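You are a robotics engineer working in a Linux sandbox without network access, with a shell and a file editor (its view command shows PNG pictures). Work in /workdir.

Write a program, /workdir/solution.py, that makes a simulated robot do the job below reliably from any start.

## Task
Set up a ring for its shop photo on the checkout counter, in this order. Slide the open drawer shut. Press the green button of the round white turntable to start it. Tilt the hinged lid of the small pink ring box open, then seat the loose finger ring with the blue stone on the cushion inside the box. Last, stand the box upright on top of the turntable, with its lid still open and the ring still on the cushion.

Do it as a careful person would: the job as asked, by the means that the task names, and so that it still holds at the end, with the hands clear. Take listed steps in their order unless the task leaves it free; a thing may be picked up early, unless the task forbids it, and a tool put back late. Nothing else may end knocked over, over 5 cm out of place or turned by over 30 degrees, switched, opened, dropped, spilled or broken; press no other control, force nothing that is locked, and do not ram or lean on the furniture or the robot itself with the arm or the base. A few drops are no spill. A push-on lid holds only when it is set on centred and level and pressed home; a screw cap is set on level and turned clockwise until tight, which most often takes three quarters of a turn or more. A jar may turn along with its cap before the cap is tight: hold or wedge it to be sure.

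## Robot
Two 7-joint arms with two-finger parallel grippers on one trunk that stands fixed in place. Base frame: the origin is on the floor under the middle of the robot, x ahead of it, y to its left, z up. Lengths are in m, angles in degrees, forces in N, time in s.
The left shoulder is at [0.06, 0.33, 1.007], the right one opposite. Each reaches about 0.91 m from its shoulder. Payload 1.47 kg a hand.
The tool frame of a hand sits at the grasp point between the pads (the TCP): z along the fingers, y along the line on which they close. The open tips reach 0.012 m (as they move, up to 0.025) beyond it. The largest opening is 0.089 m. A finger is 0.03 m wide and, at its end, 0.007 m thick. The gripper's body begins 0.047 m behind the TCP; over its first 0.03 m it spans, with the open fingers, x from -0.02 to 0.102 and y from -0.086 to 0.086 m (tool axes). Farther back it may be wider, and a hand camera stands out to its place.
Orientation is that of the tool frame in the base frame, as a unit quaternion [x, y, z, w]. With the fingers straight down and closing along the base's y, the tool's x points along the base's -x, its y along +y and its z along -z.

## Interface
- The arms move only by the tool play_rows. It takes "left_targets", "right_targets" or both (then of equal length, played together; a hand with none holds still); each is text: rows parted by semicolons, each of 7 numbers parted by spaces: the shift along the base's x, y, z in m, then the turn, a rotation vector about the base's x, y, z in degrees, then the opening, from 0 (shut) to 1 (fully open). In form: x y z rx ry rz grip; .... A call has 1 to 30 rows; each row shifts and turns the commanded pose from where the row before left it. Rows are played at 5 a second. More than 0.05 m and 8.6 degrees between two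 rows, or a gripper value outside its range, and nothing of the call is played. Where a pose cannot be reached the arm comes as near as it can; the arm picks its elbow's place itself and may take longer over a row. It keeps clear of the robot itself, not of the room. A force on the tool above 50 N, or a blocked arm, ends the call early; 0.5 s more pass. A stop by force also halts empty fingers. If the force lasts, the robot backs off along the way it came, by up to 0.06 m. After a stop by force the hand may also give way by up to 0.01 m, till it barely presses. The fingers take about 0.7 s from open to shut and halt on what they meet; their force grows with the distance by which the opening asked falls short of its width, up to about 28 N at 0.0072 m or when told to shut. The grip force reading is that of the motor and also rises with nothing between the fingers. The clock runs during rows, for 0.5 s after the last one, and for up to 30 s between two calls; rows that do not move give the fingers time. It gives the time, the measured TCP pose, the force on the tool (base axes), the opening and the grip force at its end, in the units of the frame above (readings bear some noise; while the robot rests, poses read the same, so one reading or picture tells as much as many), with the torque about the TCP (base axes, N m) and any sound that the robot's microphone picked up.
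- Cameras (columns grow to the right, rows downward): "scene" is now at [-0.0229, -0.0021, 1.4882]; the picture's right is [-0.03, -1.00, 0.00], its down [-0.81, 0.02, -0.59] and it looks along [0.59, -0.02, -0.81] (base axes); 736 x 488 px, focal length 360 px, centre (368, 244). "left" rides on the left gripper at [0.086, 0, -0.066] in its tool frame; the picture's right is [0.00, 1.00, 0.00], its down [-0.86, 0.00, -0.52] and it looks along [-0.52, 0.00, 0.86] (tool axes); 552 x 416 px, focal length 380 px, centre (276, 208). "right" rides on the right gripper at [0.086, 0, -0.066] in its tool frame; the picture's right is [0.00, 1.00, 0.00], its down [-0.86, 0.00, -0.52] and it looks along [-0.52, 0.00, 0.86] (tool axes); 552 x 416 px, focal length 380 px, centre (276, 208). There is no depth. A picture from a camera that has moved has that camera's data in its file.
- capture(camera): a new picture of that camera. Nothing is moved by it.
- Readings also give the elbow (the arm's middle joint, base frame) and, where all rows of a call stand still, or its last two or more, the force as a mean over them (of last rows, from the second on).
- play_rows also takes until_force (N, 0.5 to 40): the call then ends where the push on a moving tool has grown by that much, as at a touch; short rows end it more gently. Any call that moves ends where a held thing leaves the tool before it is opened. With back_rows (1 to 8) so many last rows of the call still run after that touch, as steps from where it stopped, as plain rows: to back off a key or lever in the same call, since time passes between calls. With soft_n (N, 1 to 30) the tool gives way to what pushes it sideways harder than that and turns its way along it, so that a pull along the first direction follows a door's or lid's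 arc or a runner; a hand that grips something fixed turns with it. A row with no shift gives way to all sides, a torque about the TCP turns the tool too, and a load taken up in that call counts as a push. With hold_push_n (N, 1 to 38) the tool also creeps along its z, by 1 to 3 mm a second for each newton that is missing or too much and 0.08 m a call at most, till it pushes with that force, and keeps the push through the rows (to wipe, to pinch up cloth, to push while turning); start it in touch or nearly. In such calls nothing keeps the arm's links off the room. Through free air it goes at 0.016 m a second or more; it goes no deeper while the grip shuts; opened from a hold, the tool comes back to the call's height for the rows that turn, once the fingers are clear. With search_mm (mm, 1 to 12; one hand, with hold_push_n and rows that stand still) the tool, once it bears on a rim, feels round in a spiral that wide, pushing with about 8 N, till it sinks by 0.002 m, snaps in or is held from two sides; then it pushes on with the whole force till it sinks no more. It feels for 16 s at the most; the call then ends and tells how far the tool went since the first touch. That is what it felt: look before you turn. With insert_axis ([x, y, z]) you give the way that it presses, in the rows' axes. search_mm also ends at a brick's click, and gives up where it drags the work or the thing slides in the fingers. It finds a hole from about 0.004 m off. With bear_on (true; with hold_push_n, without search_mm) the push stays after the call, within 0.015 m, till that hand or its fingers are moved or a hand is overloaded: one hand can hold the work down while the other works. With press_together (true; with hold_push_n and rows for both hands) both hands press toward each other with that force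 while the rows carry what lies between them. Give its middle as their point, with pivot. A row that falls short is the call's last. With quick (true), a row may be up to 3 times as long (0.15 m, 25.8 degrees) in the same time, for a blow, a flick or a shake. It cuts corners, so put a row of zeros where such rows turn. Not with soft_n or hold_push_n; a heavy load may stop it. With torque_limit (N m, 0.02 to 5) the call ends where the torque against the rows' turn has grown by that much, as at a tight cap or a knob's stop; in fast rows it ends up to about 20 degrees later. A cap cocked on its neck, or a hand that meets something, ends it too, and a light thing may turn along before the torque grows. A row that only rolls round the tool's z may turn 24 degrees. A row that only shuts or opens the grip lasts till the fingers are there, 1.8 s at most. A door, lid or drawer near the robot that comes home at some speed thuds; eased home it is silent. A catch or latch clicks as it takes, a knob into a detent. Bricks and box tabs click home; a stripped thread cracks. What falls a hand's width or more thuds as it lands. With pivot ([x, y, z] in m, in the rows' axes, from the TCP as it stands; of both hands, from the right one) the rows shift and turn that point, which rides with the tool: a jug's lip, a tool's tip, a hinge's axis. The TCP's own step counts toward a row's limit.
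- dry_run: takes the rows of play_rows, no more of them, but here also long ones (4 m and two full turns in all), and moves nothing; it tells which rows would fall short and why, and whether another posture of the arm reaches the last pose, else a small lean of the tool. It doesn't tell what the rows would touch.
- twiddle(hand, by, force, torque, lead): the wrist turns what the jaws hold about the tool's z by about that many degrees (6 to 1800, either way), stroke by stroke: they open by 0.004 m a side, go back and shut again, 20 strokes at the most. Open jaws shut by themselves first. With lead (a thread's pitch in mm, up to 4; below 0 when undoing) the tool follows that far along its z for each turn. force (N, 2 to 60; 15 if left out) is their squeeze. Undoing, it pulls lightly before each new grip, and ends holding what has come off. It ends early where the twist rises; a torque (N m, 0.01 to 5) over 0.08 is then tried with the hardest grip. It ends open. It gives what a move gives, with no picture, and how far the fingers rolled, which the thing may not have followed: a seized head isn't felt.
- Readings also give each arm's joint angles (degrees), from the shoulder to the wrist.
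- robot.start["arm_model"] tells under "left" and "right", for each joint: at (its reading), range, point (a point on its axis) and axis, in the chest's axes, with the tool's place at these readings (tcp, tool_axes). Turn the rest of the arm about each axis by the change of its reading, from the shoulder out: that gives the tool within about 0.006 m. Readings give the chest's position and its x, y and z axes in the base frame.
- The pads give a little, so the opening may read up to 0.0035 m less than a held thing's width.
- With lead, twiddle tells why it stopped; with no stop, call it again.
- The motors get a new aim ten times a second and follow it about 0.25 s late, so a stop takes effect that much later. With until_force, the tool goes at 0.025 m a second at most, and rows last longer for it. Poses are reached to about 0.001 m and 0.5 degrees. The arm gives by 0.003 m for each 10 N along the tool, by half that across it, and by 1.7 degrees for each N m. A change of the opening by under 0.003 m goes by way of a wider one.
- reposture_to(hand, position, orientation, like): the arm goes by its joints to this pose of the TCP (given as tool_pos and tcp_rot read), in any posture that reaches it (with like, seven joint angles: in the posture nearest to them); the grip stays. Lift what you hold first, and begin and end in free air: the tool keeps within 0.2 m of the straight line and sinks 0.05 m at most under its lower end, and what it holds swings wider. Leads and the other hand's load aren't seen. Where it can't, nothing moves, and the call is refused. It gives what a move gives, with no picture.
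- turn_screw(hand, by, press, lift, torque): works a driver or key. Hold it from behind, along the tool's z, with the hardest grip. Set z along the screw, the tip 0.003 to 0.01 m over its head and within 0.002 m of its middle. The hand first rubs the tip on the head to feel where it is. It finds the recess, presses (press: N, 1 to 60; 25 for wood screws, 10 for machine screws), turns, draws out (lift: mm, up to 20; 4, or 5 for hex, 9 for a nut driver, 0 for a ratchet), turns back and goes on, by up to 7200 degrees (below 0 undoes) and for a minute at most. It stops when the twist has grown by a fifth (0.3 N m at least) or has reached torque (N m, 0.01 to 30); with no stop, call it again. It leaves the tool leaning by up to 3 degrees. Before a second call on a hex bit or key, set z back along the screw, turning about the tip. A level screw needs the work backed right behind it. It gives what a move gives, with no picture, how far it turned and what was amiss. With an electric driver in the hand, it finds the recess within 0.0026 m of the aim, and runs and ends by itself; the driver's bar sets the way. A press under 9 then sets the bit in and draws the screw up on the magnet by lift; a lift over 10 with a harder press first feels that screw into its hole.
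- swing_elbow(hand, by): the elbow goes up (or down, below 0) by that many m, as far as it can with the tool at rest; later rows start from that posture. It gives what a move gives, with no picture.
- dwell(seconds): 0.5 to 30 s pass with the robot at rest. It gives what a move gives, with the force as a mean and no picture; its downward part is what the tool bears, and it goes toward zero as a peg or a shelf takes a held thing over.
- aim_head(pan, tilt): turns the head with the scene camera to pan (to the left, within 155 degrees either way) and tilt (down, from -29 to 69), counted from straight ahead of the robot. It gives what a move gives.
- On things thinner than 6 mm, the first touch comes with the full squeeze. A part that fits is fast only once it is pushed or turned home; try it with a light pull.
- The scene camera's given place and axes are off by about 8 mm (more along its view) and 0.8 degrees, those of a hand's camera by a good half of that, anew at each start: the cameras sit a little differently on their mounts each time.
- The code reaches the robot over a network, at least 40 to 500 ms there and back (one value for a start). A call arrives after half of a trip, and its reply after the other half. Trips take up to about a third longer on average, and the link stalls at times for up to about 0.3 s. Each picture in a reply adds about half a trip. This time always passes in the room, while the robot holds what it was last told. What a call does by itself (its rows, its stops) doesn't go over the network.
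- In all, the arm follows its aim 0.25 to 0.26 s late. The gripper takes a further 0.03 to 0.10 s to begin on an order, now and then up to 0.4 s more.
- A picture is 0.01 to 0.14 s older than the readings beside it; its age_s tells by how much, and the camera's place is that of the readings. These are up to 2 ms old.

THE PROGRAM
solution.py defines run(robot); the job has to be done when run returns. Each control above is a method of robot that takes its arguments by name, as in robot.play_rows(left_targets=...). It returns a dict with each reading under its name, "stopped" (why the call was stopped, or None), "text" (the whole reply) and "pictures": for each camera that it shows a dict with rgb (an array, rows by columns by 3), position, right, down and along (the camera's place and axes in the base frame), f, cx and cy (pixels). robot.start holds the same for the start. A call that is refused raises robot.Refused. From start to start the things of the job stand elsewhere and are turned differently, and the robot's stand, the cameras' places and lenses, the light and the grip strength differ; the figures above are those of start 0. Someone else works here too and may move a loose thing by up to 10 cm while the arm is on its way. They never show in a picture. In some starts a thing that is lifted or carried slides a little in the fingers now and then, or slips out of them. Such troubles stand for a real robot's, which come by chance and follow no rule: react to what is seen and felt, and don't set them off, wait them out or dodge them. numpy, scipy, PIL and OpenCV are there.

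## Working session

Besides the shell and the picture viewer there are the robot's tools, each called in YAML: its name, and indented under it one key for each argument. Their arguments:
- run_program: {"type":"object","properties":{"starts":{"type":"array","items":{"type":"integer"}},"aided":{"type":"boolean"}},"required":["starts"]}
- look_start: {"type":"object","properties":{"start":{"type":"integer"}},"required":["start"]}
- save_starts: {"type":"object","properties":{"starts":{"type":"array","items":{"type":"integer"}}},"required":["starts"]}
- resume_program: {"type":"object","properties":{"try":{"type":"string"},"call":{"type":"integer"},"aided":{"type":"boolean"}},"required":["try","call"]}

Start 0 reads:
time: 0.0
left_tool_pos: [0.4149, 0.2054, 1.0684]
left_tcp_rot: [0.0, 1.0, 0.0, 0.0]
left_wrist_force: [-0.5, 0.4, 0.4]
left_wrist_torque: [-0.03, -0.02, -0.03]
left_width: 0.0887
left_grip_force: 0.2
left_joint angles: [73.4, -29.2, -41.9, 119.5, -19.1, 83.4, -142.5]
left_elbow: [0.064, 0.4448, 1.2818]
right_tool_pos: [0.3788, -0.0991, 1.0794]
right_tcp_rot: [0.001, 1.0, 0.0, 0.0]
right_wrist_force: [-0.7, -0.4, 0.5]
right_wrist_torque: [0.0, -0.01, -0.04]
right_width: 0.0889
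right_grip_force: 0.1
right_joint angles: [53.3, -17.1, -14.7, 115.4, -4.3, 81.2, -140.0]
right_elbow: [0.0461, -0.3674, 1.2999]
chest position: [0.0001, -0.0002, 1.007]
chest axes: [[1.0, -0.0004, 0.0], [0.0004, 1.0, 0.0], [0.0, 0.0, 1.0]]
head pan, tilt: [-1.6, 54.1]
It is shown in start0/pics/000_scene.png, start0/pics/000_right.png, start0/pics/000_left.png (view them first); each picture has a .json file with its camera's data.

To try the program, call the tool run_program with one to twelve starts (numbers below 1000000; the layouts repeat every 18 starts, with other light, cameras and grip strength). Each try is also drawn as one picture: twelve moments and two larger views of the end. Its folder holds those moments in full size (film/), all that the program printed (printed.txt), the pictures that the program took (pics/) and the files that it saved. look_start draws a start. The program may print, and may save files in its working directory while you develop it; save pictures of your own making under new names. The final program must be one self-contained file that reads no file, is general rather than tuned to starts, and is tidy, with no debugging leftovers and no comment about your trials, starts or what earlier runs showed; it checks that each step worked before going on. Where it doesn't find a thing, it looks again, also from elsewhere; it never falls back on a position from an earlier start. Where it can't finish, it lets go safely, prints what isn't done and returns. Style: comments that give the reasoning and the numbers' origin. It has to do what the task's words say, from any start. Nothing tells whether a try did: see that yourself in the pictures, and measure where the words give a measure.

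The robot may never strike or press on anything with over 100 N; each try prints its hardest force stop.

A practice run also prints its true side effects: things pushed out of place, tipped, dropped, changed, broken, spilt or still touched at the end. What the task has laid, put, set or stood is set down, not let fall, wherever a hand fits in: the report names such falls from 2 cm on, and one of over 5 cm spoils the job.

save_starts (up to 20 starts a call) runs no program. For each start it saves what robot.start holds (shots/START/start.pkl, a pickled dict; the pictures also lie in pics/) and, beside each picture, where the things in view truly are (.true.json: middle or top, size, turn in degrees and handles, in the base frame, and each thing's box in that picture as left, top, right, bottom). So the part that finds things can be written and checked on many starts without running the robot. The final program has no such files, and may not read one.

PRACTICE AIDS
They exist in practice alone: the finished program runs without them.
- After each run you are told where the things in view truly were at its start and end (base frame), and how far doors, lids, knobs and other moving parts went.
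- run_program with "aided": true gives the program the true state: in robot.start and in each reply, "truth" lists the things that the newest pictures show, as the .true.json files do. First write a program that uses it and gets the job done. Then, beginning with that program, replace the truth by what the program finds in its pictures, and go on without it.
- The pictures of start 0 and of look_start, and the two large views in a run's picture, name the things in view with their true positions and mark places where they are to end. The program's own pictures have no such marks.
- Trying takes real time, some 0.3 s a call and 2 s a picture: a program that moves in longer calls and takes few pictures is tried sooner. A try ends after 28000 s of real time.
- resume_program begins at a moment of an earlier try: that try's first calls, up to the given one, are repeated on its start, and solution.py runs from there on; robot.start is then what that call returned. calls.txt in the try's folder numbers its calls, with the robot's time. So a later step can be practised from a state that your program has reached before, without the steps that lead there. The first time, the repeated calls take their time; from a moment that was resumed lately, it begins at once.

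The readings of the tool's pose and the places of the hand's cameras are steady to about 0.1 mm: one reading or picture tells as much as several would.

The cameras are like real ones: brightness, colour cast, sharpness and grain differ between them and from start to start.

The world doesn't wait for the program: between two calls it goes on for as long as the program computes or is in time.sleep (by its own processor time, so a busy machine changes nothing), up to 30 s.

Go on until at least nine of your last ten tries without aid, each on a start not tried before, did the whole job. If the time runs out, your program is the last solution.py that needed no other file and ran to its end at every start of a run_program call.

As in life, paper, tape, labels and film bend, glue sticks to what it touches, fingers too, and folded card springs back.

```bash
cd /workdir; ls -laR . | head -50; for f in start0/pics/*.json; do echo $f; cat $f; echo; done; nproc; free -g; python3 -c "import cv2, scipy, numpy; print(cv2.__version__, scipy.__version__, numpy.__version__)"
```

```text
.:
total 16
drwxr-xr-x  4 agent agent 4096 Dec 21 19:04 .
drwxr-xr-x 22 root  root  4096 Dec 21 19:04 ..
drwxr-xr-x  2 agent agent 4096 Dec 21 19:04 pics
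drwxr-xr-x  3 agent agent 4096 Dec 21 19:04 start0

./pics:
total 8
drwxr-xr-x 2 agent agent 4096 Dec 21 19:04 .
drwxr-xr-x 4 agent agent 4096 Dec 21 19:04 ..

./start0:
total 12
drwxr-xr-x 3 agent agent 4096 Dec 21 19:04 .
drwxr-xr-x 4 agent agent 4096 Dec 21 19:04 ..
drwxr-xr-x 2 agent agent 4096 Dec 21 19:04 pics

./start0/pics:
total 1080
drwxr-xr-x 2 agent agent   4096 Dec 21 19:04 .
drwxr-xr-x 3 agent agent   4096 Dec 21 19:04 ..
-rw-r--r-- 1 agent agent    196 Jan  1  1970 000_left.json
-rw-r--r-- 1 agent agent 300877 Jan  1  1970 000_left.png
-rw-r--r-- 1 agent agent    198 Jan  1  1970 000_right.json
-rw-r--r-- 1 agent agent 297151 Jan  1  1970 000_right.png
-rw-r--r-- 1 agent agent    201 Jan  1  1970 000_scene.json
-rw-r--r-- 1 agent agent 482667 Jan  1  1970 000_scene.png
start0/pics/000_left.json
{"position": [0.3288, 0.2062, 1.135], "right": [0.0005, 1.0, -0.0004], "down": [0.8559, -0.0002, 0.5171], "along": [0.5171, -0.0006, -0.8559], "f": 379.6, "cx": 276.0, "cy": 208.0, "age_s": 0.103}
start0/pics/000_right.json
{"position": [0.2942, -0.1001, 1.1453], "right": [0.0003, 1.0, -0.0003], "down": [0.8556, -0.0001, 0.5177], "along": [0.5177, -0.0004, -0.8556], "f": 379.6, "cx": 276.0, "cy": 208.0, "age_s": 0.095}
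start0/pics/000_scene.json
{"position": [-0.0229, -0.0021, 1.4882], "right": [-0.0278, -0.9996, 0.0], "down": [-0.8102, 0.0225, -0.5858], "along": [0.5855, -0.0163, -0.8105], "f": 360.2, "cx": 368.0, "cy": 244.0, "age_s": 0.105}
2
               total        used        free      shared  buff/cache   available
Mem:               3           0           3           0           0           3
Swap:              0           0           0
4.12.0 1.16.1 2.3.5
```

View /workdir/start0/pics/000_scene.png

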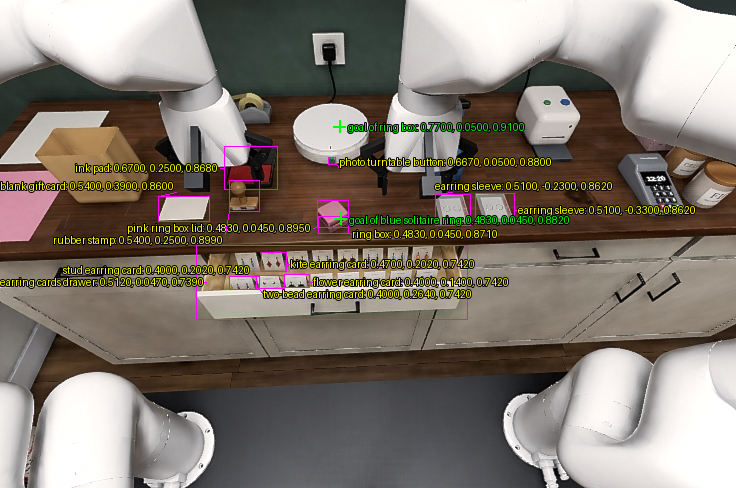

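View /workdir/start0/pics/000_right.png

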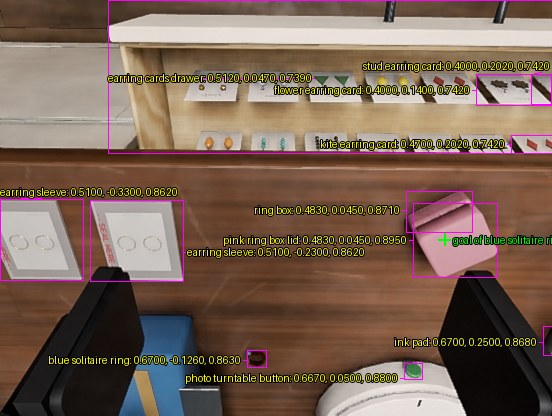

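View /workdir/start0/pics/000_left.png

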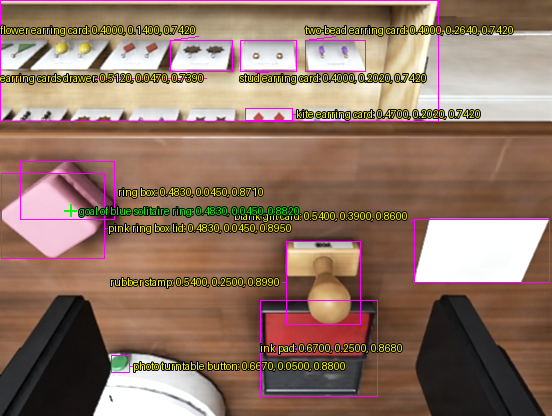

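save_starts:
  starts: [0,1,2,3,4,5,6,7,8,9,10,11,12,13,14,15,16,17]

```text
shots/0: start.pkl, pics/000_scene.true.json, pics/000_right.true.json, pics/000_left.true.json
shots/1: start.pkl, pics/000_scene.true.json, pics/000_right.true.json, pics/000_left.true.json
shots/2: start.pkl, pics/000_scene.true.json, pics/000_right.true.json, pics/000_left.true.json
shots/3: start.pkl, pics/000_scene.true.json, pics/000_right.true.json, pics/000_left.true.json
shots/4: start.pkl, pics/000_scene.true.json, pics/000_right.true.json, pics/000_left.true.json
shots/5: start.pkl, pics/000_scene.true.json, pics/000_right.true.json, pics/000_left.true.json
shots/6: start.pkl, pics/000_scene.true.json, pics/000_right.true.json, pics/000_left.true.json
shots/7: start.pkl, pics/000_scene.true.json, pics/000_right.true.json, pics/000_left.true.json
shots/8: start.pkl, pics/000_scene.true.json, pics/000_right.true.json, pics/000_left.true.json
shots/9: start.pkl, pics/000_scene.true.json, pics/000_right.true.json, pics/000_left.true.json
shots/10: start.pkl, pics/000_scene.true.json, pics/000_right.true.json, pics/000_left.true.json
shots/11: start.pkl, pics/000_scene.true.json, pics/000_right.true.json, pics/000_left.true.json
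shots/12: start.pkl, pics/000_scene.true.json, pics/000_right.true.json, pics/000_left.true.json
shots/13: start.pkl, pics/000_scene.true.json, pics/000_right.true.json, pics/000_left.true.json
shots/14: start.pkl, pics/000_scene.true.json, pics/000_right.true.json, pics/000_left.true.json
shots/15: start.pkl, pics/000_scene.true.json, pics/000_right.true.json, pics/000_left.true.json
shots/16: start.pkl, pics/000_scene.true.json, pics/000_right.true.json, pics/000_left.true.json
shots/17: start.pkl, pics/000_scene.true.json, pics/000_right.true.json, pics/000_left.true.json
```

look_start:
  start: 1

```text
time: 0.0
left_tool_pos: [0.2843, 0.6617, 1.1029]
left_tcp_rot: [0.0, 1.0, 0.0, 0.0]
left_wrist_force: [0.3, -0.4, -0.2]
left_wrist_torque: [-0.04, -0.03, 0.0]
left_width: 0.0887
left_grip_force: 0.0
left_joint angles: [-92.8, -17.6, 30.5, 109.8, 8.8, 85.5, 115.9]
left_elbow: [0.0867, 0.2857, 1.2999]
right_tool_pos: [0.3193, -0.0268, 1.1567]
right_tcp_rot: [0.0, 1.0, 0.0, 0.0]
right_wrist_force: [-0.5, 0.0, 0.0]
right_wrist_torque: [-0.01, 0.01, 0.0]
right_width: 0.0888
right_grip_force: 0.1
right_joint angles: [44.3, -12.9, 4.3, 99.2, 1.0, 93.6, -131.4]
right_elbow: [0.0458, -0.3365, 1.3021]
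chest position: [0.0, -0.0001, 1.0072]
chest axes: [[1.0, 0.0, 0.0], [0.0, 1.0, 0.0], [0.0, 0.0, 1.0]]
head pan, tilt: [7.7, 56.1]
pictures: runs/002_start1/pics/000_scene.png, runs/002_start1/pics/000_right.png, runs/002_start1/pics/000_left.png
```

```bash
cd /workdir; ls -R shots/0 runs; python3 - <<'E'
import pickle, json
s=pickle.load(open('shots/0/start.pkl','rb'))
for k,v in s.items():
    if k=='pictures':
        for c,p in v.items(): print(c,{a:(b if a!='rgb' else b.shape) for a,b in p.items()})
    else: print(k,':',v)
for c in ['scene','right','left']:
    print(c); 
    t=json.load(open(f'shots/0/pics/000_{c}.true.json'))
    print(json.dumps(t)[:6000])
E
```

```text
runs:
002_start1

runs/002_start1:
pics

runs/002_start1/pics:
000_left.json
000_left.png
000_right.json
000_right.png
000_scene.json
000_scene.png

shots/0:
pics
start.pkl

shots/0/pics:
000_left.json
000_left.png
000_left.true.json
000_right.json
000_right.png
000_right.true.json
000_scene.json
000_scene.png
000_scene.true.json
stopped : None
text : time: 0.0
left_tool_pos: [0.4149, 0.2054, 1.0684]
left_tcp_rot: [0.0, 1.0, 0.0, 0.0]
left_wrist_force: [-0.5, 0.4, 0.4]
left_wrist_torque: [-0.03, -0.02, -0.03]
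left_width: 0.0887
left_grip_force: 0.2
left_joint angles: [73.4, -29.2, -41.9, 119.5, -19.1, 83.4, -142.5]
left_elbow: [0.064, 0.4448, 1.2818]
right_tool_pos: [0.3788, -0.0991, 1.0794]
right_tcp_rot: [0.001, 1.0, 0.0, 0.0]
right_wrist_force: [-0.7, -0.4, 0.5]
right_wrist_torque: [0.0, -0.01, -0.04]
right_width: 0.0889
right_grip_force: 0.1
right_joint angles: [53.3, -17.1, -14.7, 115.4, -4.3, 81.2, -140.0]
right_elbow: [0.0461, -0.3674, 1.2999]
chest position: [0.0001, -0.0002, 1.007]
chest axes: [[1.0, -0.0004, 0.0], [0.0004, 1.0, 0.0], [0.0, 0.0, 1.0]]
head pan, tilt: [-1.6, 54.1]
time : 0.0
left_tool_pos : [0.4149, 0.2054, 1.0684]
left_tcp_rot : [0.0, 1.0, 0.0, 0.0]
left_wrist_force : [-0.5, 0.4, 0.4]
left_wrist_torque : [-0.03, -0.02, -0.03]
left_width : 0.0887
left_grip_force : 0.2
left_joint angles : [73.4, -29.2, -41.9, 119.5, -19.1, 83.4, -142.5]
left_elbow : [0.064, 0.4448, 1.2818]
right_tool_pos : [0.3788, -0.0991, 1.0794]
right_tcp_rot : [0.001, 1.0, 0.0, 0.0]
right_wrist_force : [-0.7, -0.4, 0.5]
right_wrist_torque : [0.0, -0.01, -0.04]
right_width : 0.0889
right_grip_force : 0.1
right_joint angles : [53.3, -17.1, -14.7, 115.4, -4.3, 81.2, -140.0]
right_elbow : [0.0461, -0.3674, 1.2999]
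chest position : [0.0001, -0.0002, 1.007]
chest axes : [[1.0, -0.0004, 0.0], [0.0004, 1.0, 0.0], [0.0, 0.0, 1.0]]
head pan, tilt : [-1.6, 54.1]
scene {'position': array([-0.0229, -0.0021,  1.4882]), 'right': array([-0.0278, -0.9996,  0.    ]), 'down': array([-0.8102,  0.0225, -0.5858]), 'along': array([ 0.5855, -0.0163, -0.8105]), 'f': 360.2, 'cx': 368.0, 'cy': 244.0, 'age_s': 0.105, 'rgb': (488, 736, 3)}
right {'position': array([ 0.2942, -0.1001,  1.1453]), 'right': array([ 3.e-04,  1.e+00, -3.e-04]), 'down': array([ 8.556e-01, -1.000e-04,  5.177e-01]), 'along': array([ 5.177e-01, -4.000e-04, -8.556e-01]), 'f': 379.6, 'cx': 276.0, 'cy': 208.0, 'age_s': 0.095, 'rgb': (416, 552, 3)}
left {'position': array([0.3288, 0.2062, 1.135 ]), 'right': array([ 5.e-04,  1.e+00, -4.e-04]), 'down': array([ 8.559e-01, -2.000e-04,  5.171e-01]), 'along': array([ 5.171e-01, -6.000e-04, -8.559e-01]), 'f': 379.6, 'cx': 276.0, 'cy': 208.0, 'age_s': 0.103, 'rgb': (416, 552, 3)}
arm_model : {'left': {'at': [73.36, -29.18, -41.93, 119.52, -19.13, 83.44, -142.49], 'range': [[-175.0, 175.0], [-116.0, 118.0], [-175.0, 175.0], [-3.0, 181.0], [-175.0, 175.0], [-95.0, 178.0], [-175.0, 175.0]], 'point': [[0.06, 0.33, 0.0], [0.06, 0.33, 0.0], [0.0191, 0.4669, 0.2558], [0.0625, 0.4442, 0.2749], [0.3544, 0.252, 0.3084], [0.3544, 0.252, 0.3084], [0.4147, 0.2057, 0.2114]], 'axis': [[0.0, 0.0, -1.0], [0.9581, 0.2863, 0.0], [0.1396, -0.4672, -0.8731], [0.5458, 0.772, -0.3258], [-0.7878, 0.6052, 0.1145], [0.6092, 0.793, -0.0002], [0.0003, 0.0, 1.0]], 'slides': [False, False, False, False, False, False, False], 'tcp': [0.4146, 0.2057, 0.0616], 'tool_axes': [[-1.0, 0.0004, 0.0003], [0.0004, 1.0, 0.0], [-0.0003, 0.0, -1.0]]}, 'right': {'at': [53.34, -17.12, -14.7, 115.36, -4.33, 81.24, -140.05], 'range': [[-175.0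, 175.0], [-116.0, 118.0], [-175.0, 175.0], [-3.0, 181.0], [-175.0, 175.0], [-95.0, 178.0], [-175.0, 175.0]], 'point': [[0.06, -0.33, 0.0], [0.06, -0.33, 0.0], [0.0085, -0.3992, 0.28], [0.0482, -0.3682, 0.295], [0.3205, -0.1479, 0.3192], [0.3205, -0.1479, 0.3192], [0.3788, -0.0991, 0.2222]], 'axis': [[0.0, 0.0, 1.0], [-0.8022, 0.597, 0.0], [-0.1757, -0.2361, 0.9557], [-0.6311, 0.7721, 0.0747], [0.7579, 0.6343, -0.1521], [-0.6418, 0.7669, 0.0], [0.0001, 0.0001, -1.0]], 'slides': [False, False, False, False, False, False, False], 'tcp': [0.3788, -0.0991, 0.0724], 'tool_axes': [[-1.0, 0.0005, -0.0001], [0.0005, 1.0, 0.0001], [0.0001, 0.0001, -1.0]]}}
scene
{"time_s": 0.0, "things": [{"name": "earring cards drawer", "centre": [0.512, 0.047, 0.739], "handles": [[0.307, 0.047, 0.762]], "moves": "slides", "axis": [-1.0, 0.0, 0.0], "now": 0.12, "shut_open": [0.0, 0.338], "box": [196, 245, 467, 319]}, {"name": "photo turntable button", "centre": [0.667, 0.05, 0.88], "handles": [[0.665, 0.05, 0.88]], "moves": "slides", "axis": [1.0, 0.0, 0.0], "now": -0.0, "shut_open": [0.0, 0.002], "box": [328, 157, 335, 164]}, {"name": "pink ring box lid", "centre": [0.483, 0.045, 0.895], "handles": [[0.469, 0.067, 0.893]], "moves": "turns", "axis": [0.84, 0.55, 0.0], "pivot": [0.497, 0.023, 0.883], "now": -0.0, "shut_open": [0.0, 95.0], "box": [317, 200, 348, 227]}, {"name": "blue solitaire ring", "centre": [0.67, -0.126, 0.863], "size": [0.022, 0.026, 0.006], "yaw": -50.0, "tilt": 0, "foot_top_z": [0.86, 0.866]}, {"name": "pink ring box cushion", "top": [0.483, 0.045, 0.882], "size": [0.04, 0.04], "yaw": -147.0}, {"name": "ring box", "centre": [0.483, 0.045, 0.871], "size": [0.05, 0.052, 0.022], "yaw": -147.0, "tilt": 0, "foot_top_z": [0.86, 0.882], "box": [318, 216, 348, 233]}, {"name": "photo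 turntable", "top": [0.77, 0.05, 0.91], "size": [0.12, 0.12], "yaw": -90.0}, {"name": "rubber stamp", "centre": [0.54, 0.25, 0.899], "size": [0.062, 0.032, 0.078], "yaw": -90.0, "tilt": 0, "foot_top_z": [0.86, 0.938], "handles": [[0.54, 0.25, 0.921]], "box": [229, 180, 259, 211]}, {"name": "earring sleeve", "centre": [0.51, -0.23, 0.862], "size": [0.07, 0.09, 0.004], "yaw": -90.0, "tilt": 0, "foot_top_z": [0.86, 0.863], "box": [435, 194, 470, 225]}, {"name": "blank gift card", "centre": [0.54, 0.39, 0.86], "size": [0.1, 0.07, 0.001], "yaw": -90.0, "tilt": 0, "foot_top_z": [0.86, 0.861], "box": [158, 196, 209, 221]}, {"name": "ink pad", "centre": [0.67, 0.25, 0.868], "size": [0.11, 0.144, 0.016], "yaw": -90.0, "tilt": 0, "foot_top_z": [0.86, 0.876], "box": [224, 146, 277, 189]}, {"name": "stud earring card", "centre": [0.4, 0.202, 0.742], "size": [0.05, 0.032, 0.064], "yaw": -90.0, "tilt": 0, "foot_top_z": [0.71, 0.774], "box": [256, 275, 284, 288]}, {"name": "kite earring card", "centre": [0.47, 0.202, 0.742], "size": [0.05, 0.032, 0.064], "yaw": -90.0, "tilt": 0, "foot_top_z": [0.71, 0.774], "box": [261, 252, 286, 271]}, {"name": "two-bead earring card", "centre": [0.4, 0.264, 0.742], "size": [0.05, 0.032, 0.064], "yaw": -90.0, "tilt": 0, "foot_top_z": [0.71, 0.774], "box": [229, 276, 259, 289]}, {"name": "flower earring card", "centre": [0.4, 0.14, 0.742], "size": [0.05, 0.032, 0.064], "yaw": -90.0, "tilt": 0, "foot_top_z": [0.71, 0.774], "box": [284, 274, 309, 287]}, {"name": "earring sleeve", "centre": [0.51, -0.33, 0.862], "size": [0.07, 0.09, 0.004], "yaw": -90.0, "tilt": 0, "foot_top_z": [0.86, 0.863], "box": [475, 193, 514, 223]}]}
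right
{"time_s": 0.0, "things": [{"name": "earring cards drawer", "centre": [0.512, 0.047, 0.739], "handles": [[0.307, 0.047, 0.762]], "moves": "slides", "axis": [-1.0, 0.0, 0.0], "now": 0.12, "shut_open": [0.0, 0.338], "box": [108, 0, 552, 153]}, {"name": "photo turntable button", "centre": [0.667, 0.05, 0.88], "handles": [[0.665, 0.05, 0.88]], "moves": "slides", "axis": [1.0, 0.0, 0.0], "now": -0.0, "shut_open": [0.0, 0.002], "box": [404, 363, 422, 379]}, {"name": "pink ring box lid", "centre": [0.483, 0.045, 0.895], "handles": [[0.469, 0.067, 0.893]], "moves": "turns", "axis": [0.84, 0.55, 0.0], "pivot": [0.497, 0.023, 0.883], "now": -0.0, "shut_open": [0.0, 95.0], "box": [413, 203, 497, 277]}, {"name": "blue solitaire ring", "centre": [0.67, -0.126, 0.863], "size": [0.022, 0.026, 0.006], "yaw": -50.0, "tilt": 0, "foot_top_z": [0.86, 0.866], "box": [247, 350, 266, 367]}, {"name": "pink ring box cushion", "top": [0.483, 0.045, 0.882], "size": [0.04, 0.04], "yaw": -147.0}, {"name": "ring box", "centre": [0.483, 0.045, 0.871], "size": [0.05, 0.052, 0.022], "yaw": -147.0, "tilt": 0, "foot_top_z": [0.86, 0.882], "box": [406, 191, 472, 232]}, {"name": "photo turntable", "top": [0.77, 0.05, 0.91], "size": [0.12, 0.12], "yaw": -90.0}, {"name": "rubber stamp", "centre": [0.54, 0.25, 0.899], "size": [0.062, 0.032, 0.078], "yaw": -90.0, "tilt": 0, "foot_top_z": [0.86, 0.938], "handles": [[0.54, 0.25, 0.921]]}, {"name": "earring sleeve", "centre": [0.51, -0.23, 0.862], "size": [0.07, 0.09, 0.004], "yaw": -90.0, "tilt": 0, "foot_top_z": [0.86, 0.863], "box": [90, 200, 183, 281]}, {"name": "blank gift card", "centre": [0.54, 0.39, 0.86], "size": [0.1, 0.07, 0.001], "yaw": -90.0, "tilt": 0, "foot_top_z": [0.86, 0.861]}, {"name": "ink pad", "centre": [0.67, 0.25, 0.868], "size": [0.11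, 0.144, 0.016], "yaw": -90.0, "tilt": 0, "foot_top_z": [0.86, 0.876], "box": [543, 326, 552, 355]}, {"name": "stud earring card", "centre": [0.4, 0.202, 0.742], "size": [0.05, 0.032, 0.064], "yaw": -90.0, "tilt": 0, "foot_top_z": [0.71, 0.774], "box": [531, 74, 552, 104]}, {"name": "kite earring card", "centre": [0.47, 0.202, 0.742], "size": [0.05, 0.032, 0.064], "yaw": -90.0, "tilt": 0, "foot_top_z": [0.71, 0.774], "box": [511, 135, 552, 153]}, {"name": "two-bead earring card", "centre": [0.4, 0.264, 0.742], "size": [0.05, 0.032, 0.064], "yaw": -90.0, "tilt": 0, "foot_top_z": [0.71, 0.774]}, {"name": "flower earring card", "centre": [0.4, 0.14, 0.742], "size": [0.05, 0.032, 0.064], "yaw": -90.0, "tilt": 0, "foot_top_z": [0.71, 0.774], "box": [476, 74, 551, 105]}, {"name": "earring sleeve", "centre": [0.51, -0.33, 0.862], "size": [0.07, 0.09, 0.004], "yaw": -90.0, "tilt": 0, "foot_top_z": [0.86, 0.863], "box": [0, 199, 83, 280]}]}
left
{"time_s": 0.0, "things": [{"name": "earring cards drawer", "centre": [0.512, 0.047, 0.739], "handles": [[0.307, 0.047, 0.762]], "moves": "slides", "axis": [-1.0, 0.0, 0.0], "now": 0.12, "shut_open": [0.0, 0.338], "box": [0, 0, 438, 121]}, {"name": "photo turntable button", "centre": [0.667, 0.05, 0.88], "handles": [[0.665, 0.05, 0.88]], "moves": "slides", "axis": [1.0, 0.0, 0.0], "now": -0.0, "shut_open": [0.0, 0.002], "box": [111, 355, 129, 372]}, {"name": "pink ring box lid", "centre": [0.483, 0.045, 0.895], "handles": [[0.469, 0.067, 0.893]], "moves": "turns", "axis": [0.84, 0.55, 0.0], "pivot": [0.497, 0.023, 0.883], "now": -0.0, "shut_open": [0.0, 95.0], "box": [1, 173, 104, 258]}, {"name": "blue solitaire ring", "centre": [0.67, -0.126, 0.863], "size": [0.022, 0.026, 0.006], "yaw": -50.0, "tilt": 0, "foot_top_z": [0.86, 0.866]}, {"name":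 "pink ring box cushion", "top": [0.483, 0.045, 0.882], "size": [0.04, 0.04], "yaw": -147.0}, {"name": "ring box", "centre": [0.483, 0.045, 0.871], "size": [0.05, 0.052, 0.022], "yaw": -147.0, "tilt": 0, "foot_top_z": [0.86, 0.882], "box": [20, 161, 114, 219]}, {"name": "photo turntable", "top": [0.77, 0.05, 0.91], "size": [0.12, 0.12], "yaw": -90.0}, {"name": "rubber stamp", "centre": [0.54, 0.25, 0.899], "size": [0.062, 0.032, 0.078], "yaw": -90.0, "tilt": 0, "foot_top_z": [0.86, 0.938], "handles": [[0.54, 0.25, 0.921]], "box": [286, 241, 360, 324]}, {"name": "earring sleeve", "centre": [0.51, -0.23, 0.862], "size": [0.07, 0.09, 0.004], "yaw": -90.0, "tilt": 0, "foot_top_z": [0.86, 0.863]}, {"name": "blank gift card", "centre": [0.54, 0.39, 0.86], "size": [0.1, 0.07, 0.001], "yaw": -90.0, "tilt": 0, "foot_top_z": [0.86, 0.861], "box": [414, 219, 549, 282]}, {"name": "ink pad", "centre": [0.67, 0.25, 0.868], "size": [0.11, 0.144, 0.016], "yaw": -90.0, "tilt": 0, "foot_top_z": [0.86, 0.876], "box": [260, 300, 377, 396]}, {"name": "stud earring card", "centre": [0.4, 0.202, 0.742], "size": [0.05, 0.032, 0.064], "yaw": -90.0, "tilt": 0, "foot_top_z": [0.71, 0.774], "box": [240, 40, 296, 71]}, {"name": "kite earring card", "centre": [0.47, 0.202, 0.742], "size": [0.05, 0.032, 0.064], "yaw": -90.0, "tilt": 0, "foot_top_z": [0.71, 0.774], "box": [245, 108, 292, 120]}, {"name": "two-bead earring card", "centre": [0.4, 0.264, 0.742], "size": [0.05, 0.032, 0.064], "yaw": -90.0, "tilt": 0, "foot_top_z": [0.71, 0.774], "box": [305, 40, 365, 71]}, {"name": "flower earring card", "centre": [0.4, 0.14, 0.742], "size": [0.05, 0.032, 0.064], "yaw": -90.0, "tilt": 0, "foot_top_z": [0.71, 0.774], "box": [170, 40, 232, 71]}, {"name": "earring sleeve", "centre": [0.51, -0.33, 0.862], "size":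 [0.07, 0.09, 0.004], "yaw": -90.0, "tilt": 0, "foot_top_z": [0.86, 0.863]}]}
```

```bash
cd /workdir; python3 - <<'E'
from PIL import Image
for k in range(3):
    W=Image.new('RGB',(736*2,488*3))
    for i in range(6):
        W.paste(Image.open(f'shots/{k*6+i}/pics/000_scene.png'),((i%2)*736,(i//2)*488))
    W.save(f'pics/scenes{k}.png')
E
```

```text
(no output)
```

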